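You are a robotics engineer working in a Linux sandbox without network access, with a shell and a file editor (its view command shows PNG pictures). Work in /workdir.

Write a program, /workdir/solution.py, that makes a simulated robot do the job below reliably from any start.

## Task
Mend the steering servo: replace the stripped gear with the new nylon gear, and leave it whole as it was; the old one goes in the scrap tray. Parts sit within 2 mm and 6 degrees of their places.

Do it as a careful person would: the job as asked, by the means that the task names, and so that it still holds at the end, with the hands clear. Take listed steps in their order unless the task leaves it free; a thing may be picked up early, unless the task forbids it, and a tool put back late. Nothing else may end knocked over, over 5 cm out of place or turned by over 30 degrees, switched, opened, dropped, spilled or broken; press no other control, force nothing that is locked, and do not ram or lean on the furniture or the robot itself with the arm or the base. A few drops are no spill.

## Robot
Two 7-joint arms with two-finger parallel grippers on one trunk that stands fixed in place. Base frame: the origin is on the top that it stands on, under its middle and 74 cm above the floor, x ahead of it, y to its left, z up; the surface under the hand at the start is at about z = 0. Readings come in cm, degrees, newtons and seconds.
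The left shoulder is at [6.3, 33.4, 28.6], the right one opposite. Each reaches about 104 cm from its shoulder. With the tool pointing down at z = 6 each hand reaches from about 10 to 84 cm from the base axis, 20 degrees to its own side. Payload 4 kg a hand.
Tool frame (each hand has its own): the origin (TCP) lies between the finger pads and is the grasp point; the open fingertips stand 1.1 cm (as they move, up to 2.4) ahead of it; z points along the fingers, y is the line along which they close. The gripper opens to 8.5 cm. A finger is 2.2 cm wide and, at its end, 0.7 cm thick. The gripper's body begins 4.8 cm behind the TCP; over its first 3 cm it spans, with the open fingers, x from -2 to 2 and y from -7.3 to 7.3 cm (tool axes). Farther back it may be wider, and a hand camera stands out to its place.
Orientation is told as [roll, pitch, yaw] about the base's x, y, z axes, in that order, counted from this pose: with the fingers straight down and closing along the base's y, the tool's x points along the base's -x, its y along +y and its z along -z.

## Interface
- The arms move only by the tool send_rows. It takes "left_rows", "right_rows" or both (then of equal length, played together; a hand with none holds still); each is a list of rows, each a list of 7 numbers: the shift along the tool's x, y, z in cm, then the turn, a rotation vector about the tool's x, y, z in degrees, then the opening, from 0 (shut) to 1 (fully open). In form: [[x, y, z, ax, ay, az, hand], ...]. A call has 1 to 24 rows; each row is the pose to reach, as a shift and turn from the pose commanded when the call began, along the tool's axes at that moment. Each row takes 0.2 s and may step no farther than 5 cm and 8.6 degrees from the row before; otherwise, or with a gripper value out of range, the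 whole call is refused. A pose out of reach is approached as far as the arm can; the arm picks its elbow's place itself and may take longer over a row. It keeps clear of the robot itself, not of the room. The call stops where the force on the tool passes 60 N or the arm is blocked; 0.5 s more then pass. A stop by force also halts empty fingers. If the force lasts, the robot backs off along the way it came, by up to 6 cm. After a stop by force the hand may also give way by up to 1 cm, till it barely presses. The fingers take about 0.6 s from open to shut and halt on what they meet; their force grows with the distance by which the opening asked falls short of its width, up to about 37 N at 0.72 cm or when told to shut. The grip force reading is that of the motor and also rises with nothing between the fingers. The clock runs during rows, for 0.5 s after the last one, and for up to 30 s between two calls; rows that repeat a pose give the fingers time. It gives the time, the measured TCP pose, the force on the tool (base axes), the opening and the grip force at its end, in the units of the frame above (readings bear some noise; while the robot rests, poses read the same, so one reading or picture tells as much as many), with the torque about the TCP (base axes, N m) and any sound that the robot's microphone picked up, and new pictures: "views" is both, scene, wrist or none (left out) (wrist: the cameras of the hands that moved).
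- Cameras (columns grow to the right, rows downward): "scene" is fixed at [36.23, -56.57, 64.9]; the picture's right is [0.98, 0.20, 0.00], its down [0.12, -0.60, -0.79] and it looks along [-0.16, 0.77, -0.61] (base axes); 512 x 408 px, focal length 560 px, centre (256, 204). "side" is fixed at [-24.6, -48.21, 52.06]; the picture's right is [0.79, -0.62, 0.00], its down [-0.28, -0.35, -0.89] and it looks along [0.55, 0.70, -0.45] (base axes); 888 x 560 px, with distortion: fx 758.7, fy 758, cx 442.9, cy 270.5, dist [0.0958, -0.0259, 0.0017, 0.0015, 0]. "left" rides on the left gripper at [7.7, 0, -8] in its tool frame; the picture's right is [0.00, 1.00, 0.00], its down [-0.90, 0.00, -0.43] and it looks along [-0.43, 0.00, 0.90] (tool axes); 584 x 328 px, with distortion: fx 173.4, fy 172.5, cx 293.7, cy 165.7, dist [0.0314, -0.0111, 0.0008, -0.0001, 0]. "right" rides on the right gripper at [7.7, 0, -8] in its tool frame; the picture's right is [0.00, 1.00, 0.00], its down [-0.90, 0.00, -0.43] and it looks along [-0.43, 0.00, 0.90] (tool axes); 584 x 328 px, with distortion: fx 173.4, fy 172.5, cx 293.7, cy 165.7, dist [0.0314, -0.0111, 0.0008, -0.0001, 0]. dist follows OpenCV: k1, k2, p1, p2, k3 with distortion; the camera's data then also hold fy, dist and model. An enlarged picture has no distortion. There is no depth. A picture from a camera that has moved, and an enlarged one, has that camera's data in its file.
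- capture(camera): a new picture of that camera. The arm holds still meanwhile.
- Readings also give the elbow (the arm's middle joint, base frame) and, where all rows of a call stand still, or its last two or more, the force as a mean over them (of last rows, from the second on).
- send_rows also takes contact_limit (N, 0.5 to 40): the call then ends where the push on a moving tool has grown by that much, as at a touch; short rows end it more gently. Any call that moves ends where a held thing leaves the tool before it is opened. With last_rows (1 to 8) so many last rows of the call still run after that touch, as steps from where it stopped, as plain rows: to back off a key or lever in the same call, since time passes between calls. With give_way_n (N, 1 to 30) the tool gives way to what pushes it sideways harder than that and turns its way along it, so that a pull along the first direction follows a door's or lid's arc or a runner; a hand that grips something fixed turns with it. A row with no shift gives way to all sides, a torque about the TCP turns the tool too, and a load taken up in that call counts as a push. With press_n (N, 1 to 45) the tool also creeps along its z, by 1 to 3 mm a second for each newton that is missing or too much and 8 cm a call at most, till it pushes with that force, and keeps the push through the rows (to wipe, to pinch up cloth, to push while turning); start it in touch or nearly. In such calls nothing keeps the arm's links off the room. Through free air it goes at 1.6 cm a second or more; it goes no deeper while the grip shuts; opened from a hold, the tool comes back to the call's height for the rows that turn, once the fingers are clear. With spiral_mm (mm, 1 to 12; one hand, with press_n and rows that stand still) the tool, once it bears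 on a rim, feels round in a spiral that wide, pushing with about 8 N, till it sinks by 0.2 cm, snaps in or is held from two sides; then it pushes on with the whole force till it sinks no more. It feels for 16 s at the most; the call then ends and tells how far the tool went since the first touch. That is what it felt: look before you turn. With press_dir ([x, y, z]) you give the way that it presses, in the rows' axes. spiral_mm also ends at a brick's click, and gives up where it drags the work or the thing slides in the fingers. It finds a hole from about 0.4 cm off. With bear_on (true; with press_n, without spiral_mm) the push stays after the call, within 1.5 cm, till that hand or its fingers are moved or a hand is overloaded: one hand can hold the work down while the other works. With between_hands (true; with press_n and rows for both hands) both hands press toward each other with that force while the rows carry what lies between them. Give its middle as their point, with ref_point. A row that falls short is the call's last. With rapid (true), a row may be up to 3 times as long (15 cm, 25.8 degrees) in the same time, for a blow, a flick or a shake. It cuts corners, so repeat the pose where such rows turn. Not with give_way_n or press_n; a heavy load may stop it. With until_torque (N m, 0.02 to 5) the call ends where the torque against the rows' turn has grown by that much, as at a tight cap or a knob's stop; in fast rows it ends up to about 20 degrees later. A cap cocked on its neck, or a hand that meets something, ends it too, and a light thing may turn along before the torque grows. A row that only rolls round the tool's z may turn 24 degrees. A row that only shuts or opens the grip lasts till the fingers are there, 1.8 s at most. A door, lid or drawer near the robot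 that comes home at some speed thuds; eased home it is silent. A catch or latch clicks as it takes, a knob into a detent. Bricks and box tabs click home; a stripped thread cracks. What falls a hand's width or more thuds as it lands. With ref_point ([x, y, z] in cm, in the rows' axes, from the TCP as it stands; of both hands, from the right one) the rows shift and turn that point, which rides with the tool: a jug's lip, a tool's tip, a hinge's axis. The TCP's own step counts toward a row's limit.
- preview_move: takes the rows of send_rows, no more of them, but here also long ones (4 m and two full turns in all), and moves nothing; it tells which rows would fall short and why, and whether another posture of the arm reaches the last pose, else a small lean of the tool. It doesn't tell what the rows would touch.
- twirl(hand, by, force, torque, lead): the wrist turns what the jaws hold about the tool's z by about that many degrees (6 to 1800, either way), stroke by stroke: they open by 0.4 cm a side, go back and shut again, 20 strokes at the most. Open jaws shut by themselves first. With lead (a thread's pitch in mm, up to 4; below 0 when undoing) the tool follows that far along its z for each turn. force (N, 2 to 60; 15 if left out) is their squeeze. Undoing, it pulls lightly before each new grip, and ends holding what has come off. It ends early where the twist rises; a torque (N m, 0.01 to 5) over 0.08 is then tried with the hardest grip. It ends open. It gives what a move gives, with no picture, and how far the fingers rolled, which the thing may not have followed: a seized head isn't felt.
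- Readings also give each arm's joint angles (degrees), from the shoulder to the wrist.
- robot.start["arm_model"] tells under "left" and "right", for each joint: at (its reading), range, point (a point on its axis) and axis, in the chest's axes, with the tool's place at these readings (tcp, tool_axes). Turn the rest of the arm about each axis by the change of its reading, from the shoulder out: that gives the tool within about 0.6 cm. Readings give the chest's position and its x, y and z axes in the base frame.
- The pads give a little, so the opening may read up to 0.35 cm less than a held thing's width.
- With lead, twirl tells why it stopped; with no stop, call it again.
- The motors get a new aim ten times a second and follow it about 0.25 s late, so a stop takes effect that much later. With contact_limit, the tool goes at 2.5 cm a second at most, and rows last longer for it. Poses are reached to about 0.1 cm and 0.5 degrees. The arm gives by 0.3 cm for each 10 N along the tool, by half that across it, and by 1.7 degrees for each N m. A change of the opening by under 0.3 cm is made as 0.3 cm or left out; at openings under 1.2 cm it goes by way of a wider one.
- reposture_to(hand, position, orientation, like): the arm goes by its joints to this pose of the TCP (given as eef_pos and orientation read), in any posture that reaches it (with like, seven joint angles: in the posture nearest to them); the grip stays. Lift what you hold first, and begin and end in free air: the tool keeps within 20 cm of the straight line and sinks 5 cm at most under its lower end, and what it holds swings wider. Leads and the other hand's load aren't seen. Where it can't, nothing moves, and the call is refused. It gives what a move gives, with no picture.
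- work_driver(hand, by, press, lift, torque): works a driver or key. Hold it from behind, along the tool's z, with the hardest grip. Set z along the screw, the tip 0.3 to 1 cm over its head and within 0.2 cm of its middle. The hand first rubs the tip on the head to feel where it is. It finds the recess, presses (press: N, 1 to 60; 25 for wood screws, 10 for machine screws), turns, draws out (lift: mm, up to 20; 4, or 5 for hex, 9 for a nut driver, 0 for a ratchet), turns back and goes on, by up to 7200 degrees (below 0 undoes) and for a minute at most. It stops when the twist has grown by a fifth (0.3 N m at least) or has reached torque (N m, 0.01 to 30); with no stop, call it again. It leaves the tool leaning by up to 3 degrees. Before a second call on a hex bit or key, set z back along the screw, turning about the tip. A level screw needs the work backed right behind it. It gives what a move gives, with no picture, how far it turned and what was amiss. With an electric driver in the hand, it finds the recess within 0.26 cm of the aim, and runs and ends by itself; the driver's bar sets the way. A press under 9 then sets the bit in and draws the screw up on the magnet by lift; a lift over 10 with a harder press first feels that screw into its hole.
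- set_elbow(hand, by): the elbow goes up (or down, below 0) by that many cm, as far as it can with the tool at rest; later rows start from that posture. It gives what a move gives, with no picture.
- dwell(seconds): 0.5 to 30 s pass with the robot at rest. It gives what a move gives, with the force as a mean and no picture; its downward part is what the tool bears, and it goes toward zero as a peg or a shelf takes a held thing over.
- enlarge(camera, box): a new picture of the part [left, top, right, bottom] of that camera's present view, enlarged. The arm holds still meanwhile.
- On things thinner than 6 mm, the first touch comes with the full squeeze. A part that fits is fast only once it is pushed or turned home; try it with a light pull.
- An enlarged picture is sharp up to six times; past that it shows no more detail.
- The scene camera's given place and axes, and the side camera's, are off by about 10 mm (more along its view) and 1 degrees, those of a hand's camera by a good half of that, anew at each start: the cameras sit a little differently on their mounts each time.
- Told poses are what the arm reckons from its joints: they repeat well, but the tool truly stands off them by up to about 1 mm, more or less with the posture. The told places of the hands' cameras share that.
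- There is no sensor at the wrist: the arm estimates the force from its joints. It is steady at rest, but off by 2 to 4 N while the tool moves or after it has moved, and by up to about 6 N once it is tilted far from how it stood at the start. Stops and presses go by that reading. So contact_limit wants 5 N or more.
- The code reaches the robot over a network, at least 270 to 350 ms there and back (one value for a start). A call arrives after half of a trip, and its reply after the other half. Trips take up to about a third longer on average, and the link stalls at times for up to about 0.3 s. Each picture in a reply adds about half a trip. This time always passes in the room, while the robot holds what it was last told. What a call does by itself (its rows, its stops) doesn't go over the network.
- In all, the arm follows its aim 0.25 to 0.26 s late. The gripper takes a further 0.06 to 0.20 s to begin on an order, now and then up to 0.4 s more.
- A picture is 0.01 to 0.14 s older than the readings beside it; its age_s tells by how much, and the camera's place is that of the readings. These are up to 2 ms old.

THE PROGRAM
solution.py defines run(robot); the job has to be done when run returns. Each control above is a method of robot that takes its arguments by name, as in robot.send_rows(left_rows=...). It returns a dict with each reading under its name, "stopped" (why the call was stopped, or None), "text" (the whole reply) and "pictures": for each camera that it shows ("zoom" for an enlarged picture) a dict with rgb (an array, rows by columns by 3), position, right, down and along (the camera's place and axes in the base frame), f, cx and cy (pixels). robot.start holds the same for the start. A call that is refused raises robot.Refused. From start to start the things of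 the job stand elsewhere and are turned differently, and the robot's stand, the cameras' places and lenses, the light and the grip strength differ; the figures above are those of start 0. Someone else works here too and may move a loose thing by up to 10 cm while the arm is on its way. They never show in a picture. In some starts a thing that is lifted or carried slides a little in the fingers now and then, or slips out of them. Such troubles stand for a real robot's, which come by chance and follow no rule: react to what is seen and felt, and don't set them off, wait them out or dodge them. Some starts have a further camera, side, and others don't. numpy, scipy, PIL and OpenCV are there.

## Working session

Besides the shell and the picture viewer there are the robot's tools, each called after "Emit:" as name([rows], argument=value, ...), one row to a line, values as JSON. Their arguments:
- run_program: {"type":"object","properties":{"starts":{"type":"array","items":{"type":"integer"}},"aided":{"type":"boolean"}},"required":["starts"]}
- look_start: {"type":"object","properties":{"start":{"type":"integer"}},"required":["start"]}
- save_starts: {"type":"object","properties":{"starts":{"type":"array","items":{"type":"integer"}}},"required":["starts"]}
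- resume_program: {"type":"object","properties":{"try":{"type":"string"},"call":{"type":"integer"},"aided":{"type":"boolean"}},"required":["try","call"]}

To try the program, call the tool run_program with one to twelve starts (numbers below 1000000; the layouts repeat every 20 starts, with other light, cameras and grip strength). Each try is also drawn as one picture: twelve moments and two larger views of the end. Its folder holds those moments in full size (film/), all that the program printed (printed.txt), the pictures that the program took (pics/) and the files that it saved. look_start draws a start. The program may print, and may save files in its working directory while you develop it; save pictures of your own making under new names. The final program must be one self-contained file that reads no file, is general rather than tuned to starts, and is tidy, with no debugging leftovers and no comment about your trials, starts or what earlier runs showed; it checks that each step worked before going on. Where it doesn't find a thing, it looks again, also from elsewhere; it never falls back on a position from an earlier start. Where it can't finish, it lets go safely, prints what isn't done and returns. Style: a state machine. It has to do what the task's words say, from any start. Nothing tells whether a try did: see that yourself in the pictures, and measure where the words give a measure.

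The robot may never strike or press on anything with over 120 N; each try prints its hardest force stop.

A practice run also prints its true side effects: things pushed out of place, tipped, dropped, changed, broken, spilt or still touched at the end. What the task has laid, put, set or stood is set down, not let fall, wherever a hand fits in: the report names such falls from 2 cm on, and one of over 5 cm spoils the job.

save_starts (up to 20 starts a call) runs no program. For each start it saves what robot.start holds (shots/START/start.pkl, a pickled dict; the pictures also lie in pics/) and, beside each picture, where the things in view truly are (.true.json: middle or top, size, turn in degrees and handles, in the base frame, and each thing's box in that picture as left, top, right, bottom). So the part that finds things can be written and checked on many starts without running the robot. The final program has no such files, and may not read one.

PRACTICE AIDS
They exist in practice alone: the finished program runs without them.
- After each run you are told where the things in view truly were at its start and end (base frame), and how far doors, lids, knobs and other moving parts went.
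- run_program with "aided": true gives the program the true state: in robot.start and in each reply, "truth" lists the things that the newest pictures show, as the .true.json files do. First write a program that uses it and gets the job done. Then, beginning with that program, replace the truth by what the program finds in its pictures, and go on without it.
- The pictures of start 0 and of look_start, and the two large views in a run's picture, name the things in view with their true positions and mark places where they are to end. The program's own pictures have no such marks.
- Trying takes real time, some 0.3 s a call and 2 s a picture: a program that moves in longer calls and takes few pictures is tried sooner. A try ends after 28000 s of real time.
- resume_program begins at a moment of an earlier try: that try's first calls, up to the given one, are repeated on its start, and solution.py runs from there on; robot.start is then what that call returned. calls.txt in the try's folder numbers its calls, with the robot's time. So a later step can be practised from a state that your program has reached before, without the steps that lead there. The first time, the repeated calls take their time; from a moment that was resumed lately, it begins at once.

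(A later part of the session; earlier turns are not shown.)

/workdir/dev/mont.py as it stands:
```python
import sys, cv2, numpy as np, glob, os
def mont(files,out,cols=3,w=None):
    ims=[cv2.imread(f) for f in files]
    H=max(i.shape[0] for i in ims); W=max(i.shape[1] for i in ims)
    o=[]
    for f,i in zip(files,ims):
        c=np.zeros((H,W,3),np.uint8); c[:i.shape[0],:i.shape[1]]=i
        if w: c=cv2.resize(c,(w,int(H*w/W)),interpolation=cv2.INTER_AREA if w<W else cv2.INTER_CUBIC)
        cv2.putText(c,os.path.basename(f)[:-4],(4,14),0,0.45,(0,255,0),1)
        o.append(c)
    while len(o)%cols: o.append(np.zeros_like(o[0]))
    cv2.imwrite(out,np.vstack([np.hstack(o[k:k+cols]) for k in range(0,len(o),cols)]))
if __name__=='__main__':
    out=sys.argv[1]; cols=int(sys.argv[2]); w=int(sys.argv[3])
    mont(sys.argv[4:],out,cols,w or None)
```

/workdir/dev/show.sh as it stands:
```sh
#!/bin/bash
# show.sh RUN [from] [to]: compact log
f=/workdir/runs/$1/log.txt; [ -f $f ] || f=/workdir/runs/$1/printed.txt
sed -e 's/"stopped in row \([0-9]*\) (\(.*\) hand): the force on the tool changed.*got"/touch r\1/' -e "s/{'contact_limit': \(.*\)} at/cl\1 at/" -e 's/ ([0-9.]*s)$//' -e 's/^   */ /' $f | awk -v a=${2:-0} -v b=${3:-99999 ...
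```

Emit:
run_program(starts=[132,133,134,135,136,137,138,139,140,141,142,143])

```text
start 132: the program ran to its end; ended at 431 s after 278 calls; force stops 0; side effects: none; picture: runs/029_start132/film.png
truly, at the start (base frame, cm): steering servo middle [34.3, 14.0, 4.2], turned -136.0 degrees; nylon gear middle [21.4, 7.0, 1.9], turned 140.0 degrees; gear cover middle [34.4, 14.1, 6.5], turned -136.0 degrees; blue servo horn middle [33.1, 12.8, 8.5], turned -136.0 degrees; scrap tray top [28.0, -3.4, 1.5], turned 89.0 degrees; leaflet middle [51.6, -9.1, 13.3], turned -138.0 degrees; scrap tray middle [28.0, -3.4, 2.4], turned 89.0 degrees; teal club t-shirt middle [69.5, 43.9, 4.3], its own corners (two of the hem, then the upper outer ends) [[77.9, 53.2, 0.9], [69.2, 41.3, 0.2], [69.0, 58.2, 0.3], [79.7, 45.3, 0.1]], the middle of its top edge [58.3, 36.7, 1.1], 13% lying open; repair board middle [32.8, 9.1, 1.4], turned -124.0 degrees
truly, at the end (base frame, cm): steering servo middle [34.3, 14.0, 4.2], turned -136.0 degrees; nylon gear middle [34.3, 14.0, 6.3], turned 164.0 degrees; gear cover middle [34.4, 14.1, 6.5], turned -136.0 degrees; blue servo horn middle [33.1, 12.8, 8.5], turned -135.0 degrees; stripped gear middle [28.0, -3.4, 2.3], turned 179.0 degrees; scrap tray top [28.0, -3.3, 1.5], turned 89.0 degrees; repair board middle [32.8, 9.2, 1.4], turned -124.0 degrees; scrap tray middle [28.0, -3.3, 2.4], turned 89.0 degrees; leaflet middle [51.6, -9.1, 13.3], turned -138.0 degrees
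The servo is mended.

start 133: the program ran to its end; ended at 457 s after 312 calls; force stops 0; side effects: none; picture: runs/029_start133/film.png
truly, at the start (base frame, cm): steering servo middle [26.7, 8.4, 4.2], turned -85.0 degrees; nylon gear middle [15.6, -5.9, 0.8], turned -14.0 degrees; gear cover middle [26.6, 8.6, 6.5], turned -85.0 degrees; blue servo horn middle [26.8, 6.8, 8.5], turned -85.0 degrees; scrap tray top [17.1, -15.9, 1.2], turned -117.0 degrees; leaflet middle [51.8, -2.0, 13.3], turned -89.0 degrees; repair board middle [25.7, -1.9, 1.4], turned -80.0 degrees; teal club t-shirt middle [28.1, 50.2, 4.3], its own corners (two of the hem, then the upper outer ends) [[27.5, 62.7, 0.9], [29.7, 48.2, 0.2], [17.6, 59.9, 0.3], [34.4, 58.4, 0.1]], the middle of its top edge [25.3, 37.2, 1.1], 13% lying open; scrap tray middle [17.0, -16.0, 2.1], turned -117.0 degrees
truly, at the end (base frame, cm): steering servo middle [26.7, 8.5, 4.2], turned -85.0 degrees; nylon gear middle [26.7, 8.5, 6.3], turned 65.0 degrees; gear cover middle [26.7, 8.7, 6.5], turned -85.0 degrees; blue servo horn middle [26.8, 6.8, 8.5], turned -85.0 degrees; stripped gear middle [13.3, -17.8, 1.6], turned -173.0 degrees; scrap tray top [15.6, -17.5, 1.1], turned -104.0 degrees; repair board middle [25.8, -1.9, 1.4], turned -80.0 degrees; leaflet middle [51.8, -2.0, 13.3], turned -89.0 degrees; scrap tray middle [15.5, -17.5, 2.0], turned -104.0 degrees; teal club t-shirt middle [28.1, 50.2, 4.3], its own corners (two of the hem, then the upper outer ends) [[27.5, 62.7, 0.9], [29.7, 48.2, 0.2], [17.6, 59.9, 0.3], [34.4, 58.4, 0.1]], the middle of its top edge [25.3, 37.2, 1.1], 13% lying open
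RELEASE: the stripped gear is not where it was
The servo is mended.

start 134: the program ran to its end; ended at 384 s after 273 calls; force stops 0; side effects: none; picture: runs/029_start134/film.png
truly, at the start (base frame, cm): steering servo middle [29.3, 2.9, 4.2], turned -129.0 degrees; nylon gear middle [11.8, 3.9, 0.8], turned 175.0 degrees; gear cover middle [29.4, 3.0, 6.5], turned -129.0 degrees; blue servo horn middle [28.2, 1.6, 8.5], turned -129.0 degrees; scrap tray top [24.4, -11.9, 1.5], turned -52.0 degrees; leaflet middle [46.1, -13.6, 13.3], turned -135.0 degrees; scrap tray middle [24.4, -11.9, 2.4], turned -52.0 degrees; repair board middle [28.9, 0.7, 1.4], turned -137.0 degrees; teal club t-shirt middle [62.4, 36.8, 4.3], its own corners (two of the hem, then the upper outer ends) [[70.8, 46.1, 0.9], [62.2, 34.3, 0.2], [61.9, 51.2, 0.3], [72.7, 38.2, 0.1]], the middle of its top edge [51.2, 29.7, 1.1], 13% lying open
truly, at the end (base frame, cm): steering servo middle [29.2, 2.9, 4.2], turned -129.0 degrees; nylon gear middle [29.2, 2.9, 6.3], turned 110.0 degrees; gear cover middle [29.4, 3.1, 6.5], turned -129.0 degrees; blue servo horn middle [28.1, 1.6, 8.5], turned -129.0 degrees; stripped gear middle [24.4, -11.9, 2.3], turned -140.0 degrees; scrap tray top [24.4, -11.9, 1.5], turned -52.0 degrees; repair board middle [28.9, 0.8, 1.4], turned -137.0 degrees; leaflet middle [46.1, -13.6, 13.3], turned -135.0 degrees; scrap tray middle [24.4, -11.9, 2.4], turned -52.0 degrees
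The servo is mended.

start 135: the program ran to its end; ended at 438 s after 291 calls; force stops 0; side effects: none; picture: runs/029_start135/film.png
truly, at the start (base frame, cm): steering servo middle [41.0, 11.2, 4.2], turned -129.0 degrees; nylon gear middle [22.3, 12.2, 0.8], turned -149.0 degrees; gear cover middle [41.1, 11.4, 6.5], turned -129.0 degrees; blue servo horn middle [39.9, 9.9, 8.5], turned -129.0 degrees; scrap tray top [29.8, -5.9, 1.5], turned -153.0 degrees; leaflet middle [51.9, -8.2, 13.3], turned -134.0 degrees; scrap tray middle [29.8, -5.9, 2.4], turned -153.0 degrees; repair board middle [35.4, 7.3, 1.4], turned -132.0 degrees; teal club t-shirt middle [69.5, 43.9, 4.3], its own corners (two of the hem, then the upper outer ends) [[77.9, 53.2, 0.9], [69.2, 41.3, 0.2], [69.0, 58.2, 0.3], [79.7, 45.3, 0.1]], the middle of its top edge [58.3, 36.7, 1.1], 13% lying open
truly, at the end (base frame, cm): steering servo middle [41.0, 11.1, 4.2], turned -129.0 degrees; nylon gear middle [40.9, 11.1, 6.3], turned 141.0 degrees; gear cover middle [41.1, 11.3, 6.5], turned -129.0 degrees; blue servo horn middle [39.9, 9.8, 8.5], turned -129.0 degrees; stripped gear middle [29.8, -5.9, 2.3], turned -60.0 degrees; scrap tray top [29.8, -5.8, 1.5], turned -153.0 degrees; repair board middle [35.4, 7.3, 1.4], turned -132.0 degrees; leaflet middle [51.9, -8.2, 13.3], turned -134.0 degrees; scrap tray middle [29.8, -5.8, 2.4], turned -153.0 degrees
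APPROACH: the nylon gear is not where it was
The servo is mended.

start 136: the program ran to its end; ended at 417 s after 274 calls; force stops 0; side effects: none; picture: runs/029_start136/film.png
truly, at the start (base frame, cm): steering servo middle [38.2, 16.9, 4.2], turned -167.0 degrees; nylon gear middle [22.5, 14.4, 0.9], turned -16.0 degrees; gear cover middle [38.4, 16.9, 6.5], turned -167.0 degrees; blue servo horn middle [36.5, 16.5, 8.5], turned -167.0 degrees; scrap tray top [32.5, 3.1, 1.5], turned -80.0 degrees; leaflet middle [49.2, -10.6, 13.3], turned -138.0 degrees; scrap tray middle [32.5, 3.1, 2.4], turned -80.0 degrees; teal club t-shirt middle [69.5, 43.9, 4.3], its own corners (two of the hem, then the upper outer ends) [[77.9, 53.2, 0.9], [69.2, 41.3, 0.2], [69.0, 58.2, 0.3], [79.7, 45.3, 0.1]], the middle of its top edge [58.3, 36.7, 1.1], 13% lying open; repair board middle [33.2, 11.7, 1.4], turned -125.0 degrees
truly, at the end (base frame, cm): steering servo middle [38.1, 16.6, 4.2], turned -169.0 degrees; nylon gear middle [38.1, 16.6, 6.3], turned 11.0 degrees; gear cover middle [38.3, 16.7, 6.5], turned -169.0 degrees; blue servo horn middle [36.5, 16.3, 8.5], turned -169.0 degrees; stripped gear middle [32.6, 3.0, 2.3], turned -160.0 degrees; scrap tray top [32.5, 3.1, 1.5], turned -80.0 degrees; repair board middle [33.3, 11.7, 1.4], turned -125.0 degrees; scrap tray middle [32.5, 3.1, 2.4], turned -80.0 degrees; leaflet middle [49.2, -10.6, 13.3], turned -138.0 degrees
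The servo is mended.

start 137: the program ran to its end; ended at 444 s after 284 calls; force stops 0; side effects: none; picture: runs/029_start137/film.png
truly, at the start (base frame, cm): steering servo middle [33.5, 8.5, 4.2], turned -87.0 degrees; nylon gear middle [19.5, -17.7, 1.9], turned -100.0 degrees; gear cover middle [33.5, 8.7, 6.5], turned -87.0 degrees; blue servo horn middle [33.6, 6.8, 8.5], turned -87.0 degrees; scrap tray top [17.6, -9.4, 1.3], turned 178.0 degrees; leaflet middle [53.0, -1.1, 13.3], turned -91.0 degrees; repair board middle [29.1, 1.4, 1.4], turned -95.0 degrees; scrap tray middle [17.4, -9.3, 2.2], turned 178.0 degrees; teal club t-shirt middle [28.1, 50.2, 4.3], its own corners (two of the hem, then the upper outer ends) [[27.5, 62.7, 0.9], [29.7, 48.2, 0.2], [17.6, 59.9, 0.3], [34.4, 58.4, 0.1]], the middle of its top edge [25.3, 37.2, 1.1], 13% lying open
truly, at the end (base frame, cm): steering servo middle [33.5, 8.5, 4.2], turned -88.0 degrees; nylon gear middle [33.5, 8.5, 6.3], turned -31.0 degrees; gear cover middle [33.5, 8.7, 6.5], turned -88.0 degrees; blue servo horn middle [33.6, 6.8, 8.5], turned -88.0 degrees; stripped gear middle [13.9, -9.0, 1.6], turned -100.0 degrees; scrap tray top [15.2, -9.1, 1.0], turned 175.0 degrees; repair board middle [29.1, 1.5, 1.4], turned -95.0 degrees; leaflet middle [53.0, -1.1, 13.3], turned -91.0 degrees; scrap tray middle [15.1, -9.1, 1.9], turned 175.0 degrees; teal club t-shirt middle [28.1, 50.2, 4.3], its own corners (two of the hem, then the upper outer ends) [[27.5, 62.7, 0.9], [29.7, 48.2, 0.2], [17.6, 59.9, 0.3], [34.4, 58.4, 0.1]], the middle of its top edge [25.3, 37.2, 1.1], 13% lying open
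The servo is mended.

start 138: the program ran to its end; ended at 420 s after 271 calls; force stops 0; side effects: none; picture: runs/029_start138/film.png
truly, at the start (base frame, cm): steering servo middle [24.7, 5.5, 4.2], turned -82.0 degrees; nylon gear middle [25.4, -5.6, 1.9], turned 79.0 degrees; gear cover middle [24.7, 5.7, 6.5], turned -82.0 degrees; blue servo horn middle [24.9, 3.8, 8.5], turned -82.0 degrees; scrap tray top [13.1, -12.7, 1.2], turned -160.0 degrees; leaflet middle [54.5, 2.7, 13.3], turned -90.0 degrees; repair board middle [26.6, 0.9, 1.4], turned -97.0 degrees; teal club t-shirt middle [28.1, 50.2, 4.3], its own corners (two of the hem, then the upper outer ends) [[27.4, 62.7, 0.9], [29.7, 48.2, 0.2], [17.6, 59.9, 0.3], [34.4, 58.4, 0.1]], the middle of its top edge [25.3, 37.2, 1.1], 13% lying open; scrap tray middle [12.9, -12.7, 2.0], turned -160.0 degrees
truly, at the end (base frame, cm): steering servo middle [24.6, 5.5, 4.2], turned -82.0 degrees; brass gear middle [24.4, 7.1, 6.0], turned -82.0 degrees; nylon gear middle [24.6, 5.5, 6.3], turned 96.0 degrees; output gear middle [39.5, 1.6, 1.0], turned -104.0 degrees; gear cover middle [31.9, 16.5, 2.4], turned -80.0 degrees; blue servo horn middle [22.4, 20.8, 1.8], turned -70.0 degrees; stripped gear middle [9.6, -10.8, 1.5], turned -116.0 degrees; scrap tray top [11.5, -11.2, 1.0], turned 177.0 degrees; teal club t-shirt middle [28.1, 50.2, 4.3], its own corners (two of the hem, then the upper outer ends) [[27.4, 62.7, 0.9], [29.7, 48.2, 0.2], [17.6, 59.9, 0.3], [34.4, 58.4, 0.1]], the middle of its top edge [25.3, 37.2, 1.1], 13% lying open
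RELEASE: the output gear is not where it was
PLAN: there is no way to move the output gear
Not done: the output gear is not in the servo; the gear cover is not in the servo; the servo horn is not in the servo

start 139: the program ran to its end; ended at 425 s after 272 calls; force stops 0; side effects: none; picture: runs/029_start139/film.png
truly, at the start (base frame, cm): steering servo middle [31.3, 14.5, 4.2], turned -138.0 degrees; nylon gear middle [19.0, 8.3, 1.9], turned -60.0 degrees; gear cover middle [31.5, 14.6, 6.5], turned -138.0 degrees; blue servo horn middle [30.1, 13.3, 8.5], turned -138.0 degrees; scrap tray top [27.7, -2.6, 1.5], turned -96.0 degrees; leaflet middle [51.6, -8.5, 13.3], turned -139.0 degrees; scrap tray middle [27.7, -2.6, 2.4], turned -96.0 degrees; repair board middle [30.1, 7.4, 1.4], turned -134.0 degrees; teal club t-shirt middle [69.5, 43.9, 4.3], its own corners (two of the hem, then the upper outer ends) [[77.9, 53.2, 0.9], [69.2, 41.3, 0.2], [69.0, 58.2, 0.3], [79.7, 45.3, 0.1]], the middle of its top edge [58.3, 36.7, 1.1], 13% lying open
truly, at the end (base frame, cm): steering servo middle [31.3, 14.5, 4.2], turned -138.0 degrees; nylon gear middle [31.3, 14.5, 6.3], turned -78.0 degrees; gear cover middle [31.5, 14.6, 6.5], turned -138.0 degrees; blue servo horn middle [30.1, 13.3, 8.5], turned -138.0 degrees; stripped gear middle [27.7, -2.6, 2.3], turned 179.0 degrees; scrap tray top [27.7, -2.6, 1.5], turned -96.0 degrees; repair board middle [30.1, 7.4, 1.4], turned -134.0 degrees; scrap tray middle [27.7, -2.6, 2.4], turned -96.0 degrees; leaflet middle [51.6, -8.5, 13.3], turned -139.0 degrees
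The servo is mended.

start 140: the program ran to its end; ended at 473 s after 306 calls; force stops 0; side effects: none; picture: runs/029_start140/film.png
truly, at the start (base frame, cm): steering servo middle [27.2, 9.8, 4.2], turned -100.0 degrees; nylon gear middle [23.6, -11.6, 1.9], turned -4.0 degrees; gear cover middle [27.3, 10.0, 6.5], turned -100.0 degrees; blue servo horn middle [26.9, 8.1, 8.5], turned -100.0 degrees; scrap tray top [14.4, -2.9, 1.1], turned -15.0 degrees; leaflet middle [50.9, 12.0, 13.3], turned -94.0 degrees; repair board middle [25.9, 6.4, 1.4], turned -86.0 degrees; scrap tray middle [14.3, -2.9, 2.0], turned -15.0 degrees
truly, at the end (base frame, cm): steering servo middle [27.2, 9.7, 4.2], turned -99.0 degrees; nylon gear middle [27.2, 9.7, 6.3], turned 21.0 degrees; gear cover middle [27.3, 9.9, 6.5], turned -99.0 degrees; blue servo horn middle [27.0, 8.1, 8.5], turned -99.0 degrees; stripped gear middle [11.2, -4.5, 1.5], turned -108.0 degrees; scrap tray top [13.1, -4.0, 1.0], turned 1.0 degrees; repair board middle [26.0, 6.4, 1.4], turned -86.0 degrees; leaflet middle [50.9, 12.0, 13.3], turned -94.0 degrees; scrap tray middle [13.0, -4.1, 1.9], turned 1.0 degrees; teal club t-shirt middle [28.2, 60.2, 4.3], its own corners (two of the hem, then the upper outer ends) [[27.5, 72.7, 0.9], [29.8, 58.2, 0.2], [17.6, 69.9, 0.3], [34.4, 68.4, 0.1]], the middle of its top edge [25.3, 47.2, 1.1], 13% lying open
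INSPECT: the stripped gear is not where it was
The servo is mended.

start 141: the program ran to its end; ended at 464 s after 309 calls; force stops 0; side effects: none; picture: runs/029_start141/film.png
truly, at the start (base frame, cm): steering servo middle [35.2, 24.0, 4.2], turned -164.0 degrees; nylon gear middle [20.5, 1.9, 1.9], turned 172.0 degrees; gear cover middle [35.4, 24.0, 6.5], turned -164.0 degrees; blue servo horn middle [33.6, 23.5, 8.5], turned -164.0 degrees; scrap tray top [7.1, 8.2, 1.5], turned -55.0 degrees; leaflet middle [44.6, 1.8, 13.3], turned -137.0 degrees; repair board middle [26.2, 16.6, 1.4], turned -132.0 degrees; teal club t-shirt middle [62.4, 51.0, 4.3], its own corners (two of the hem, then the upper outer ends) [[70.8, 60.3, 0.9], [62.2, 48.4, 0.2], [61.9, 65.3, 0.3], [72.7, 52.3, 0.1]], the middle of its top edge [51.2, 43.8, 1.1], 13% lying open; scrap tray middle [7.1, 8.2, 2.4], turned -55.0 degrees
truly, at the end (base frame, cm): steering servo middle [35.2, 24.0, 4.2], turned -164.0 degrees; nylon gear middle [35.2, 24.0, 6.3], turned 166.0 degrees; gear cover middle [35.4, 24.0, 6.5], turned -164.0 degrees; blue servo horn middle [33.6, 23.5, 8.5], turned -163.0 degrees; stripped gear middle [7.2, 8.2, 2.3], turned -140.0 degrees; scrap tray top [7.1, 8.2, 1.5], turned -55.0 degrees; repair board middle [26.3, 16.6, 1.4], turned -132.0 degrees; leaflet middle [44.6, 1.8, 13.3], turned -137.0 degrees; scrap tray middle [7.1, 8.2, 2.4], turned -55.0 degrees; teal club t-shirt middle [62.4, 51.0, 4.3], its own corners (two of the hem, then the upper outer ends) [[70.8, 60.3, 0.9], [62.2, 48.4, 0.2], [61.9, 65.3, 0.3], [72.7, 52.3, 0.1]], the middle of its top edge [51.2, 43.8, 1.1], 13% lying open
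truly, parts that move: green card mailer right inner wall turns from 90 (shut) to 0 (open) degrees: 0 at the start, 0 to 0 on the way, 0 at the end; green card mailer right outer wall turns from 90 (shut) to 0 (open) degrees: -0 at the start, -0 to -0 on the way, -0 at the end; green card mailer right front ear turns from 90 (shut) to 0 (open) degrees: -0 at the start, -0 to -0 on the way, -0 at the end; green card mailer front wall turns from 90 (shut) to 0 (open) degrees: 0 at the start, 0 to 0 on the way, 0 at the end
CALIBRATE: the views of the right camera do not agree
The servo is mended.

start 142: the program ran to its end; ended at 517 s after 307 calls; force stops 0; side effects: none; picture: runs/029_start142/film.png
truly, at the start (base frame, cm): steering servo middle [39.9, 14.8, 4.2], turned -132.0 degrees; nylon gear middle [30.4, 4.8, 1.9], turned 139.0 degrees; gear cover middle [40.0, 14.9, 6.5], turned -132.0 degrees; blue servo horn middle [38.7, 13.5, 8.5], turned -132.0 degrees; scrap tray top [23.0, -3.4, 1.5], turned -162.0 degrees; leaflet middle [49.5, -11.4, 13.3], turned -137.0 degrees; scrap tray middle [23.0, -3.4, 2.4], turned -162.0 degrees; repair board middle [36.0, 10.3, 1.4], turned -129.0 degrees; teal club t-shirt middle [69.5, 43.9, 4.3], its own corners (two of the hem, then the upper outer ends) [[77.9, 53.2, 0.9], [69.2, 41.3, 0.2], [69.0, 58.2, 0.3], [79.7, 45.3, 0.1]], the middle of its top edge [58.3, 36.7, 1.1], 13% lying open
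truly, at the end (base frame, cm): steering servo middle [40.0, 14.8, 4.2], turned -133.0 degrees; nylon gear middle [40.0, 14.8, 6.3], turned 137.0 degrees; gear cover middle [40.1, 14.9, 6.5], turned -133.0 degrees; blue servo horn middle [38.9, 13.6, 8.5], turned -133.0 degrees; stripped gear middle [23.1, -3.5, 2.3], turned -80.0 degrees; scrap tray top [23.0, -3.4, 1.5], turned -162.0 degrees; repair board middle [36.0, 10.3, 1.4], turned -129.0 degrees; leaflet middle [49.5, -11.4, 13.3], turned -137.0 degrees; scrap tray middle [23.0, -3.4, 2.4], turned -162.0 degrees
INSERT: the gear cover stopped 0.2 cm short of its seat
INSERT: the gear cover stopped 0.3 cm short of its seat
The servo is mended.

start 143: the program ran to its end; ended at 543 s after 341 calls; force stops 0; side effects: none; picture: runs/029_start143/film.png
truly, at the start (base frame, cm): steering servo middle [27.1, -4.2, 4.2], turned -137.0 degrees; nylon gear middle [20.5, 4.1, 1.9], turned 103.0 degrees; gear cover middle [27.3, -4.1, 6.5], turned -137.0 degrees; blue servo horn middle [25.9, -5.4, 8.5], turned -137.0 degrees; scrap tray top [35.3, 6.8, 1.5], turned -150.0 degrees; leaflet middle [45.3, -14.7, 13.3], turned -139.0 degrees; scrap tray middle [35.3, 6.8, 2.4], turned -150.0 degrees; repair board middle [26.7, 0.1, 1.4], turned -132.0 degrees; teal club t-shirt middle [62.4, 36.8, 4.3], its own corners (two of the hem, then the upper outer ends) [[70.8, 46.1, 0.9], [62.2, 34.3, 0.2], [61.9, 51.2, 0.3], [72.7, 38.2, 0.1]], the middle of its top edge [51.2, 29.7, 1.1], 13% lying open
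truly, at the end (base frame, cm): steering servo middle [27.0, -4.2, 4.2], turned -137.0 degrees; nylon gear middle [27.0, -4.2, 6.3], turned 72.0 degrees; gear cover middle [27.2, -4.1, 6.5], turned -137.0 degrees; blue servo horn middle [25.8, -5.3, 8.5], turned -137.0 degrees; stripped gear middle [35.4, 6.8, 2.3], turned -61.0 degrees; scrap tray top [35.3, 6.9, 1.5], turned -150.0 degrees; repair board middle [26.8, 0.2, 1.4], turned -132.0 degrees; leaflet middle [45.3, -14.7, 13.3], turned -139.0 degrees; scrap tray middle [35.3, 6.9, 2.4], turned -150.0 degrees
CARRY: the output gear cannot be made out in the fingers
CARRY: something slipped out of the right hand
APPROACH: the gear cover is not where it was
The servo is mended.
```

```bash
cd /workdir && dev/show.sh 029_start138 270 500
```

```text
 270.8 GRASP right output gear -> servo
 send cl6.0 at [ 21.91 -10.12   4.67] err [ 0.02 -0.04 -0.  ] F [2.1 3.  2.1] w 3.44 
 281.9 CARRY right output gear -> servo
 L066 n=1 share 0.61 [24.79  5.41  1.1 ] yaw -81.7 tilt 0.0
 L067 n=1 share 0.78 [25.01  3.84 10.99] yaw -78.4 tilt 0.3
 output gear in hand: [-0.46  0.04 -2.99] yaw 3.9 tilt 0.2 [-0.04  0.22  0.  ]
 283.8 ALIGN right output gear -> servo
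 L068 n=1 share 0.77 [25.07  3.66  7.5 ] yaw -74.1 tilt 0.3
 output gear in hand: [-0.46  0.02 -2.9 ] yaw 7.7 tilt 0.2 [ 0.   0.2 -0. ]
 288.5 INSERT right output gear -> servo
 send cl6.0 at [25.09  3.33  9.83] err [0.04 0.06 2.03] F [-1.1  0.9  0.6] w 2.21 [touch r6]
 send {'press_n': 8, 'press_dir': [0.004002446040139085, -8.203342180401342e-05, 0.999991986816002]} at [25.07  3.36  9.67] err [ 0.02  0.09 -0.16] F [-0.7  0.4  7.2] w 2.21 
 send {'press_n': 10, 'press_dir': [0.004002446040139085, -8.203342180401342e-05, 0.999991986816002], 'spiral_mm': 3} at [25.46  3.53  8.76] err [ 0.41  0.26 -1.07] F [-0.5  0.6  4.6] w 2.21 ['the right tool went since t
 send {'press_n': 8, 'press_dir': [0.0, 0.0, 1.0]} at [25.4   3.5   8.68] err [ 0.35  0.22 -0.08] F [5.3 3.4 8.4] w 2.21 
 send {'press_n': 10, 'press_dir': [0.0, 0.0, 1.0], 'spiral_mm': 3} at [25.62  3.34  8.51] err [ 0.57  0.06 -0.25] F [ 0.8 -0.9  6. ] w 2.21 ['the right tool went since the first touch: [0.2, -0.16, -0.17]']
 send {'press_n': 8, 'press_dir': [0.0, 0.0, 1.0]} at [25.48  3.33  8.54] err [ 1.    0.12 -0.22] F [6.1 1.  7. ] w 2.21 
 send {'press_n': 2, 'press_dir': [0.0, 0.0, 1.0]} at [25.45  3.32  8.6 ] err [ 0.97  0.11 -0.16] F [6.2 1.1 1.3] w 2.21 
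 324.3 RELEASE right output gear -> servo
 L069 n=1 share 0.52 [24.74  5.43  1.1 ] yaw -81.9 tilt 0.0
 L070 n=1 share 0.10 [25.3   3.98  5.56] yaw -79.4 tilt 0.1
 L071 n=196 share 0.62 [24.71  5.56  7.43] yaw -160.9 tilt 175.3
RELEASE: the output gear is not where it was
 330.4 RECOVER right output gear -> servo
 330.4 SEARCH right output gear -> servo
 L072 n=196 share 0.76 [24.7   5.55  7.43] yaw -91.7 tilt 176.2
 L073 n=47 share 0.63 [40.43  0.47  1.8 ] yaw -144.8 tilt 114.4
 353.8 PLAN right output gear -> servo
 353.8 SWAP right output gear -> servo
 392.6 PLAN left output gear -> servo
 392.6 SWAP left output gear -> servo
 361.5 SEARCH right output gear -> servo
 L089 n=47 share 0.60 [40.48  0.49  1.78] yaw -144.9 tilt 113.9
 412.5 PLAN right output gear -> servo
 412.5 SWAP right output gear -> servo
 403.4 PLAN left output gear -> servo
PLAN: there is no way to move the output gear
 403.4 ABANDON left output gear -> servo
 403.4 WITHDRAW left output gear -> servo
 403.4 REPORT left output gear -> servo
Not done: the output gear is not in the servo; the gear cover is not in the servo; the servo horn is not in the servo
```

```bash
cd /workdir && dev/show.sh 029_start142 | awk '/gear cover -> servo/{p=1} p' | head -90; dev/show.sh 029_start141 0 70
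```

```text
 297.6 PLAN right gear cover -> servo
 grasp [48.76 20.71  3.9 ] yaw -139.8 tilt 0.0 berth [39.89 14.87  5.18] yaw -132.1 tilt 0.0 goal [39.89 14.87  7.98] yaw -132.1 tilt 0.0 lift 0.0
 297.6 APPROACH right gear cover -> servo
 L062 n=1 share 0.82 [48.76 20.74  1.16] yaw -139.8 tilt 0.3
 L063 n=1 share 0.91 [48.76 20.75  1.16] yaw -139.8 tilt 0.3
 306.3 GRASP right gear cover -> servo
 send cl6.0 at [48.79 20.73  3.89] err [ 0.04 -0.   -0.01] F [0.1 0.9 1.2] w 4.62 
 318.6 CARRY right gear cover -> servo
 L064 n=1 share 0.71 [39.79 14.72  1.1 ] yaw -131.8 tilt 0.0
 L065 n=1 share 0.84 [37.85 12.59 11.19] yaw -131.9 tilt 0.6
 gear cover in hand: [-0.02 -0.05 -2.77] yaw 0.1 tilt 0.2 [ 0.15  0.01 -0.  ]
 320.7 ALIGN right gear cover -> servo
 L066 n=1 share 0.79 [39.95 14.83  9.36] yaw -131.9 tilt 0.1
 gear cover in hand: [ 0.04 -0.03 -2.76] yaw 0.2 tilt 0.1 [-0.01  0.06  0.  ]
 325.4 INSERT right gear cover -> servo
 send cl6.0 at [40.   14.92  8.4 ] err [0.03 0.02 1.02] F [-0.4  0.5  3.5] w 3.47 [touch r16]
 send {'press_n': 8, 'press_dir': [0.0006445978722970057, -0.00044347544825792934, 0.9999996939115072]} at [40.02 14.96  8.39] err [ 0.05  0.06 -0.01] F [-1.  -0.5  7.8] w 3.47 
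 send {'press_n': 10, 'press_dir': [0.0006445978722970057, -0.00044347544825792934, 0.9999996939115072], 'spiral_mm': 3} at [39.86 14.81  8.09] err [-0.11 -0.09 -0.31] F [-0.2  1.5  2.2] w 3.47 ['the right tool went sinc
 send {'press_n': 8, 'press_dir': [-0.02966624408511076, -0.0034891150403265642, 0.9995537704586573]} at [39.89 14.85  7.97] err [-0.08 -0.04 -0.12] F [-2.  -0.4  9.4] w 3.47 
 send {'press_n': 2, 'press_dir': [-0.02966624408511076, -0.0034891150403265642, 0.9995537704586573]} at [39.91 14.83  8.15] err [-0.06 -0.06  0.06] F [-1.5  1.7  1.3] w 3.47 
INSERT: the gear cover stopped 0.2 cm short of its seat
 356.2 RECOVER right gear cover -> servo
 359.6 PLAN right gear cover -> servo
 grasp [39.97 14.87 13.95] yaw -131.7 tilt 1.8 berth [39.93 14.87  5.18] yaw -131.8 tilt 0.0 goal [39.97 14.89  7.94] yaw -132.0 tilt 0.1 lift 0.0
 359.6 CARRY right gear cover -> servo
 L067 n=1 share 0.63 [39.82 14.69  1.1 ] yaw -131.6 tilt 0.0
 L068 n=1 share 0.82 [37.89 12.6  11.19] yaw -132.2 tilt 0.6
 gear cover in hand: [-0.   -0.03 -2.8 ] yaw -0.0 tilt 0.6 [ 0.21 -0.54  0.  ]
 361.2 ALIGN right gear cover -> servo
 L069 n=1 share 0.84 [39.95 14.83  9.42] yaw -131.8 tilt 0.6
 gear cover in hand: [ 0.05 -0.05 -2.72] yaw -0.1 tilt 0.6 [-0.07 -0.55  0.  ]
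 365.9 INSERT right gear cover -> servo
 send cl6.0 at [40.02 14.87  8.4 ] err [0.03 0.04 1.08] F [-0.2  0.7  2.1] w 3.47 [touch r16]
 send {'press_n': 8, 'press_dir': [-0.010971972176084305, -0.001175124732557611, 0.9999391156007585]} at [40.03 14.89  8.31] err [ 0.04  0.06 -0.09] F [-1.7  1.6  6.4] w 3.47 
 send {'press_n': 10, 'press_dir': [-0.010971972176084305, -0.001175124732557611, 0.9999391156007585], 'spiral_mm': 3} at [39.87 14.77  8.21] err [-0.12 -0.06 -0.19] F [1.2 2.5 3. ] w 3.47 ['the right tool went since the
 send {'press_n': 8, 'press_dir': [-0.027921638723568884, 0.0052339224078724635, 0.9995964126322279]} at [39.9  14.83  8.12] err [-0.1  -0.01 -0.09] F [-2.9  0.8  7.6] w 3.47 
 send {'press_n': 10, 'press_dir': [-0.027921638723568884, 0.0052339224078724635, 0.9995964126322279], 'spiral_mm': 3} at [39.93 14.85  8.08] err [-0.07  0.01 -0.13] F [-1.3 -2.   8.7] w 3.47 ['the right tool went since 
 send {'press_n': 8, 'press_dir': [-0.027921638723568884, 0.0052339224078724635, 0.9995964126322279]} at [39.93 14.85  8.08] err [-0.14  0.03 -0.13] F [-1.   1.1  9. ] w 3.47 
 send {'press_n': 2, 'press_dir': [-0.027921638723568884, 0.0052339224078724635, 0.9995964126322279]} at [39.93 14.78  8.19] err [-0.14 -0.04 -0.02] F [0.4 1.9 0.8] w 3.47 
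INSERT: the gear cover stopped 0.3 cm short of its seat
 417.6 RECOVER right gear cover -> servo
 421.0 PLAN right gear cover -> servo
 grasp [39.89 14.8  14.05] yaw -129.2 tilt 2.1 berth [39.95 14.84  5.18] yaw -131.6 tilt 0.0 goal [40.   14.84  7.9 ] yaw -131.5 tilt 0.6 lift 0.0
 421.0 CARRY right gear cover -> servo
 L070 n=1 share 0.68 [39.9  14.72  1.1 ] yaw -132.7 tilt 0.0
 L071 n=1 share 0.81 [37.93 12.51 11.28] yaw -131.5 tilt 2.3
 gear cover in hand: [ 0.07 -0.03 -2.7 ] yaw -0.0 tilt 2.7 [ 0.1  -2.66  0.  ]
 423.8 ALIGN right gear cover -> servo
 L072 n=1 share 0.80 [39.97 14.89  9.42] yaw -132.8 tilt 0.5
 gear cover in hand: [ 0.08 -0.08 -2.66] yaw -0.0 tilt 2.9 [-0.02 -2.86  0.  ]
 428.4 INSERT right gear cover -> servo
 send cl6.0 at [40.05 14.82  8.3 ] err [0.   0.04 1.06] F [-1.1  1.7  1.5] w 3.47 [touch r17]
 send {'press_n': 8, 'press_dir': [-0.049662283500038124, -0.0010869691965071288, 0.9987654760230383]} at [40.02 14.89  8.2 ] err [-0.03  0.11 -0.1 ] F [-1.7  1.1  8.3] w 3.47 
 send {'press_n': 10, 'press_dir': [-0.049662283500038124, -0.0010869691965071288, 0.9987654760230383], 'spiral_mm': 3} at [39.86 14.74  7.98] err [-0.19 -0.04 -0.32] F [1.5 2.1 2.5] w 3.54 ['the right tool went since th
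 send {'press_n': 8, 'press_dir': [-0.0714974443326859, -0.01218573487817693, 0.9973663435866349]} at [39.95 14.82  7.88] err [-0.1   0.04 -0.1 ] F [-1.  -0.4  8.1] w 3.54 
 send {'press_n': 2, 'press_dir': [-0.0714974443326859, -0.01218573487817693, 0.9973663435866349]} at [39.95 14.78  7.99] err [-0.1  -0.    0.01] F [-1.6  2.2  1.9] w 3.54 
 456.3 SNAP right gear cover -> servo
 send {'press_n': 26, 'press_dir': [-0.0714974443326859, -0.01218573487817693, 0.9973663435866349]} at [40.03 14.85  7.77] err [ 0.08  0.07 -0.22] F [-8.6 -8.8 27.2] w 3.47 ['heard: snap']
 send {'press_n': 2, 'press_dir': [-0.0714974443326859, -0.01218573487817693, 0.9973663435866349]} at [40.03 14.85  7.77] err [ 0.08  0.07 -0.22] F [0.2 3.2 2.5] w 3.47 
 461.2 RELEASE right gear cover -> servo
 L073 n=1 share 0.75 [39.91 14.74  1.1 ] yaw -133.0 tilt 0.0
 L074 n=1 share 0.90 [40.06 14.9   5.21] yaw -133.2 tilt 1.2
 gear cover in servo: [-0.2  -0.    4.08] yaw -0.1 tilt 0.0 
 465.9 PLAN right servo horn -> servo
 grasp [37.38  2.22  3.8 ] yaw -140.1 tilt 0.0 berth [38.75 13.5   7.89] yaw -133.0 tilt 0.0 goal [38.75 13.5  10.59] yaw -133.0 tilt 0.0 lift 0.0
 465.9 APPROACH right servo horn -> servo
 L075 n=1 share 0.90 [37.4   2.25  1.  ] yaw -140.2 tilt 1.3
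 L076 n=1 share 0.93 [37.41  2.24  1.15] yaw -140.0 tilt 0.3
 474.2 GRASP right servo horn -> servo
 send cl6.0 at [37.41  2.22  3.79] err [0.02 0.01 0.  ] F [-0.8  2.   0.2] w 3.67 
 484.9 CARRY right servo horn -> servo
 L077 n=1 share 0.77 [39.94 14.78  1.1 ] yaw -133.1 tilt 0.0
 L078 n=1 share 0.92 [38.71 13.51 11.41] yaw -133.0 tilt 0.4
 servo horn in hand: [-0.01  0.   -2.54] yaw -0.1 tilt 0.3 [-0.05  0.32  0.  ]
 486.7 ALIGN right servo horn -> servo
 L079 n=1 share 0.89 [38.84 13.55  9.31] yaw -133.0 tilt 0.2
 servo horn in hand: [-0.07 -0.03 -2.56] yaw 0.0 tilt 0.4 [ 0.05  0.38 -0.  ]
 491.2 INSERT right servo horn -> servo
 send cl6.0 at [38.83 13.51 10.52] err [0.05 0.02 0.63] F [0.1 1.2 0.9] w 2.55 [touch r18]
 495.6 RELEASE right servo horn -> servo
 L080 n=1 share 0.80 [39.91 14.77  1.1 ] yaw -132.9 tilt 0.0
 L081 n=1 share 0.90 [38.76 13.55  7.92] yaw -133.1 tilt 0.1
 servo horn in servo: [ 1.7  -0.    6.79] yaw -0.1 tilt 0.0 
 500.0 INSPECT right None -> None
 L082 n=60 share 0.90 [23.01 -3.39  1.16] yaw 17.8 tilt 0.8
 L083 n=1 share 0.90 [23.01 -3.39  1.16] yaw 17.8 tilt 0.7
 L084 n=1 share 0.71 [23.08 -3.52  1.42] yaw -66.3 tilt 0.1
 stripped gear in scrap tray: [-0.07 -0.22 -0.06] yaw -84.1 tilt 0.7 
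 L085 n=1 share 0.82 [39.91 14.77  1.1 ] yaw -133.0 tilt 0.0
 L086 n=1 share 0.85 [40.04 14.91  5.21] yaw -133.2 tilt 1.4
 0.0 SURVEY right None -> None
 board [25.81 15.79  0.  ] yaw -131.9 tilt 0.0 rest [12.21 57.63 44.99] yaw 14.8 tilt 0.1
 0.0 SEARCH right servo -> None
 L001 n=60 share 0.67 [35.06 23.35  1.55] yaw 16.0 tilt 1.7
 13.2 CALIBRATE right None -> None
 L002 n=3 share 0.54 [35.08 23.48  1.57] yaw 16.2 tilt 0.2
 mount [-0.   -0.19  0.41] [0.04 0.36 0.17] [35.09 23.61  1.1 ] yaw 16.1 tilt 0.0 misfit 0.000
 L003 n=3 share 0.54 [35.09 23.62  1.11] yaw 16.2 tilt 0.2
 L004 n=3 share 0.46 [34.59 24.2   1.23] yaw 15.8 tilt 2.6
 mount [ 0.15 -0.18  0.66] [-0.89  1.32  0.64] [35.49 24.03  1.1 ] yaw 15.8 tilt 0.0 misfit 0.002
 L005 n=3 share 0.55 [35.6  24.09  1.02] yaw 16.2 tilt 1.5
 L006 n=3 share 0.46 [35.41 24.02  1.12] yaw 15.7 tilt 1.2
 L007 n=3 share 0.80 [35.07 23.97  0.93] yaw -163.9 tilt 1.6
 mount [  3.04 -28.3    4.65] [-58.88 -23.55 -13.93] [27.02 22.94  1.1 ] yaw 23.9 tilt 0.0 misfit 1.413
 L008 n=3 share 0.09 [ 9.11 27.45  1.14] yaw 23.0 tilt 0.0
 L009 n=3 share 0.20 [25.53 27.22  0.15] yaw 23.0 tilt 0.5
 L010 n=3 share 0.14 [46.83 42.72  1.07] yaw 31.3 tilt 1.2
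 L011 n=3 share 0.03 [34.83 24.62  0.92] yaw 19.7 tilt 0.2
 L012 n=3 share 0.09 [ 9.11 27.45  1.14] yaw 23.0 tilt 0.0
 L013 n=3 share 0.20 [25.53 27.22  0.15] yaw 23.0 tilt 0.5
 L014 n=3 share 0.14 [46.83 42.72  1.07] yaw 31.3 tilt 1.2
 L015 n=3 share 0.03 [34.83 24.62  0.92] yaw 19.7 tilt 0.2
 L016 n=3 share 0.00 None
CALIBRATE: the views of the right camera do not agree
 39.3 RECOVER right None -> None
 39.3 SEARCH right servo -> None
 L017 n=60 share 0.19 [28.68 22.75  1.52] yaw -73.9 tilt 2.5
 L018 n=60 share 0.75 [35.95 24.33  1.45] yaw -164.0 tilt 0.6
 53.7 CALIBRATE right None -> None
 L019 n=3 share 0.84 [35.96 24.31  1.49] yaw -164.1 tilt 0.4
 mount [ 0.   -0.17  0.37] [-0.11  0.36  0.17] [35.83 24.23  1.1 ] yaw -164.0 tilt 0.0 misfit 0.000
 L020 n=3 share 0.84 [35.82 24.24  1.1 ] yaw -164.1 tilt 0.1
 L021 n=3 share 0.75 [35.35 24.69  1.08] yaw -164.3 tilt 0.4
 mount [0.6  0.04 0.46] [-0.12  0.49  0.15] [35.19 23.97  1.1 ] yaw -164.1 tilt 0.0 misfit 0.002
 L022 n=3 share 0.84 [35.18 23.97  1.11] yaw -164.0 tilt 0.1
 L023 n=3 share 0.76 [35.2  23.99  1.1 ] yaw -164.2 tilt 0.2
 L024 n=3 share 0.78 [35.26 24.12  1.15] yaw -163.6 tilt 0.3
 mount [0.62 0.13 0.51] [-0.03  0.26  0.27] [35.16 24.06  1.1 ] yaw -164.1 tilt 0.0 misfit 0.032
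 L025 n=3 share 0.84 [35.18 24.07  1.09] yaw -164.2 tilt 0.0
 L026 n=3 share 0.76 [35.14 24.06  1.08] yaw -164.4 tilt 0.4
 L027 n=3 share 0.77 [35.18 24.09  1.13] yaw -163.8 tilt 0.1
 L028 n=3 share 0.74 [35.14 24.01  1.17] yaw -164.0 tilt 0.3
 mount [0.61 0.15 0.51] [0.03 0.33 0.22] [35.16 24.04  1.1 ] yaw -164.0 tilt 0.0 misfit 0.029
 L029 n=3 share 0.84 [35.17 24.05  1.09] yaw -164.1 tilt 0.1
 L030 n=3 share 0.77 [35.15 24.04  1.08] yaw -164.3 tilt 0.3
 L031 n=3 share 0.77 [35.2  24.09  1.13] yaw -163.8 tilt 0.2
 L032 n=3 share 0.75 [35.15 24.03  1.16] yaw -163.9 tilt 0.3
 L033 n=3 share 0.76 [35.2  24.01  1.12] yaw -164.1 tilt 0.6
 mount [0.61 0.19 0.52] [0.14 0.37 0.17] [35.16 24.04  1.1 ] yaw -164.0 tilt 0.0 misfit 0.028
```

```bash
cd /workdir && awk '$2>262 && $2<335' runs/029_start138/calls.txt; dev/show.sh 029_start138 0 270 | grep -E "mount|INSERT|send|in hand|in servo|in peg" | cut -c1-170; python dev/mont.py /tmp/m.png 3 584 runs/029_start138/L06[4-9].jpg
```

```text
190 262.4 s send_rows
191 262.7 s enlarge
192 263.3 s enlarge
193 265.0 s preview_move
194 265.3 s preview_move
195 267.5 s send_rows
196 268.7 s send_rows
197 269.0 s enlarge
198 270.8 s send_rows
199 271.1 s enlarge
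200 273.0 s send_rows
201 275.6 s send_rows
202 277.0 s send_rows
203 279.6 s send_rows
204 281.9 s send_rows
205 283.8 s send_rows
206 284.1 s enlarge
207 284.7 s enlarge
208 286.6 s send_rows
209 287.0 s enlarge
210 288.5 s send_rows
211 290.6 s send_rows
212 293.0 s send_rows
213 300.1 s send_rows
214 302.5 s send_rows
215 319.6 s send_rows
216 321.9 s send_rows
217 324.3 s send_rows
218 326.0 s send_rows
219 328.0 s send_rows
220 329.2 s send_rows
221 330.4 s send_rows
222 330.7 s enlarge
223 331.3 s enlarge
 mount [-0.   -0.2   0.43] [0.32 0.03 0.01] [24.12  5.52  1.1 ] yaw -81.8 tilt 0.0 misfit 0.000
 mount [0.   0.39 0.72] [0.3  0.02 0.01] [24.78  5.46  1.1 ] yaw -81.6 tilt 0.0 misfit 0.004
 mount [-0.    0.33  0.63] [ 0.14 -0.21  0.15] [24.73  5.39  1.1 ] yaw -81.8 tilt 0.0 misfit 0.037
 mount [-0.01  0.31  0.61] [ 0.12 -0.06  0.35] [24.75  5.43  1.1 ] yaw -82.0 tilt 0.0 misfit 0.056
 mount [-0.02  0.37  0.62] [ 0.34 -0.03  0.48] [24.75  5.45  1.1 ] yaw -82.1 tilt 0.0 misfit 0.051
 servo horn in servo: [ 1.68 -0.    6.79] yaw 0.2 tilt 0.0 
 send cl6.0 at [25.03  3.83 10.6 ] err [0.04 0.03 0.02] F [ 0.  -0.5  1.2] w 3.64 
 servo horn in hand: [-0.04  0.03 -2.65] yaw 148.7 tilt 1.9 [ 1.81  0.49 -0.  ]
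 servo horn in hand: [-0.04 -0.01 -2.59] yaw 148.7 tilt 1.8 [ 1.77  0.43 -0.  ]
 send cl6.0 at [22.42 20.73  4.04] err [ 0.01  0.07 -0.02] F [-0.8  1.7 -0.6] w 2.56 
 send cl6.0 at [22.41 20.71  3.79] err [-0.    0.05  2.13] F [-1.5  0.9  1.9] w 2.56 [touch r7]
 gear cover in servo: [-0.21 -0.01  4.08] yaw -0.1 tilt 0.0 
 send cl6.0 at [24.67  5.67  7.97] err [0.01 0.02 0.  ] F [-1.2  1.4  1.2] w 4.6 
 send  at [24.65  5.7   9.21] err [-0.01  0.05 -0.01] F [-0.6  1.1 -1.1] w 3.52 ['heard: pop']
 gear cover in hand: [ 0.05  0.04 -2.73] yaw 0.1 tilt 0.4 [ 0.23  0.32 -0.  ]
 gear cover in hand: [ 0.04  0.04 -2.69] yaw -0.1 tilt 0.6 [ 0.33  0.44 -0.  ]
 send cl6.0 at [31.95 16.52  4.12] err [-0.   -0.01 -0.06] F [-0.1  2.2  0.9] w 3.52 
 send cl6.0 at [31.98 16.54  3.85] err [0.03 0.01 2.07] F [0.6 1.5 2.9] w 3.52 [touch r7]
 output gear in servo: [ 1.69 -0.02  4.4 ] yaw 3.9 tilt 0.0 
 send cl6.0 at [25.06  3.38  8.57] err [0.01 0.02 0.01] F [-1.   0.2  0.2] w 3.4 
 output gear in hand: [-0.34  0.05 -3.06] yaw 0.1 tilt 0.4 [ 0.13  0.42 -0.  ]
 output gear in hand: [-0.37  0.03 -3.1 ] yaw 0.1 tilt 0.4 [ 0.07  0.36 -0.  ]
 168.6 INSERT right output gear -> peg
 send cl6.0 at [21.87 -9.97  4.71] err [-0.04 -0.02  0.6 ] F [-1.6  1.1  0.4] w 2.28 [touch r17]
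 output gear in peg: [0.02 0.01 0.5 ] yaw -80.0 tilt 0.0 
 stripped gear in servo: [-0.02 -0.02  4.4 ] yaw 14.0 tilt 0.0 
 stripped gear in servo: [-0.03 -0.02  4.4 ] yaw 13.9 tilt 0.0 
 send cl6.0 at [24.74  5.03  8.28] err [-0.06 -0.07  0.03] F [ 0.4 -0.6 -0.7] w 3.44 
 stripped gear in hand: [-0.9   0.04 -2.62] yaw 14.4 tilt 12.7 [ 0.14 12.67 -0.  ]
 stripped gear in hand: [-0.91  0.07 -2.62] yaw 14.3 tilt 12.7 [-0.03 12.67  0.  ]
 stripped gear in hand: [-0.92  0.07 -2.61] yaw 14.2 tilt 12.7 [ 0.03 12.73 -0.  ]
 stripped gear in hand: [-0.94  0.05 -2.63] yaw 14.2 tilt 12.7 [ 0.13 12.71 -0.  ]
 send cl6.0 at [ 11.99 -12.03   5.19] err [ 0.02 -0.   -0.08] F [0.6 0.6 0.2] w 2.28 
 send cl6.0 at [25.46 -6.01  3.72] err [ 0.03 -0.    0.01] F [0.1 1.6 0.7] w 3.36 
 nylon gear in hand: [-0.32  0.15 -2.52] yaw 103.8 tilt 7.3 [ 7.27  0.17 -0.  ]
 nylon gear in hand: [-0.33  0.1  -2.5 ] yaw 103.9 tilt 7.4 [ 7.37  0.22 -0.  ]
 nylon gear in hand: [-0.36  0.13 -2.53] yaw 103.9 tilt 7.3 [ 7.25  0.18 -0.  ]
 254.8 INSERT right nylon gear -> servo
 send cl6.0 at [24.98  5.11  9.01] err [0.01 0.02 0.06] F [-1.7  2.8  1.2] w 2.33 
 nylon gear in servo: [-0.01 -0.03  4.4 ] yaw 104.9 tilt 0.0 
 output gear in peg: [ 0.02 -0.02  0.5 ] yaw -80.1 tilt 0.0 
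 output gear in peg: [-0.02 -0.08  0.5 ] yaw -80.1 tilt 0.0 
 mount [-0.   -0.31  0.66] [-0.41  0.03  0.01] [24.23  6.25  1.1 ] yaw -82.4 tilt 0.0 misfit 0.001
 mount [-0.76 -0.15  0.76] [-0.31 -0.03  0.08] [24.56  5.54  1.1 ] yaw -82.5 tilt 0.0 misfit 0.007
 mount [-0.73 -0.07  0.77] [-0.19 -0.15  0.02] [24.61  5.54  1.1 ] yaw -82.6 tilt 0.0 misfit 0.015
 mount [-0.81 -0.02  0.73] [-0.07  0.12 -0.13] [24.59  5.54  1.1 ] yaw -82.4 tilt 0.0 misfit 0.021
 mount [-0.82 -0.01  0.66] [ 0.01  0.14 -0.2 ] [24.6   5.52  1.1 ] yaw -82.3 tilt 0.0 misfit 0.042
```

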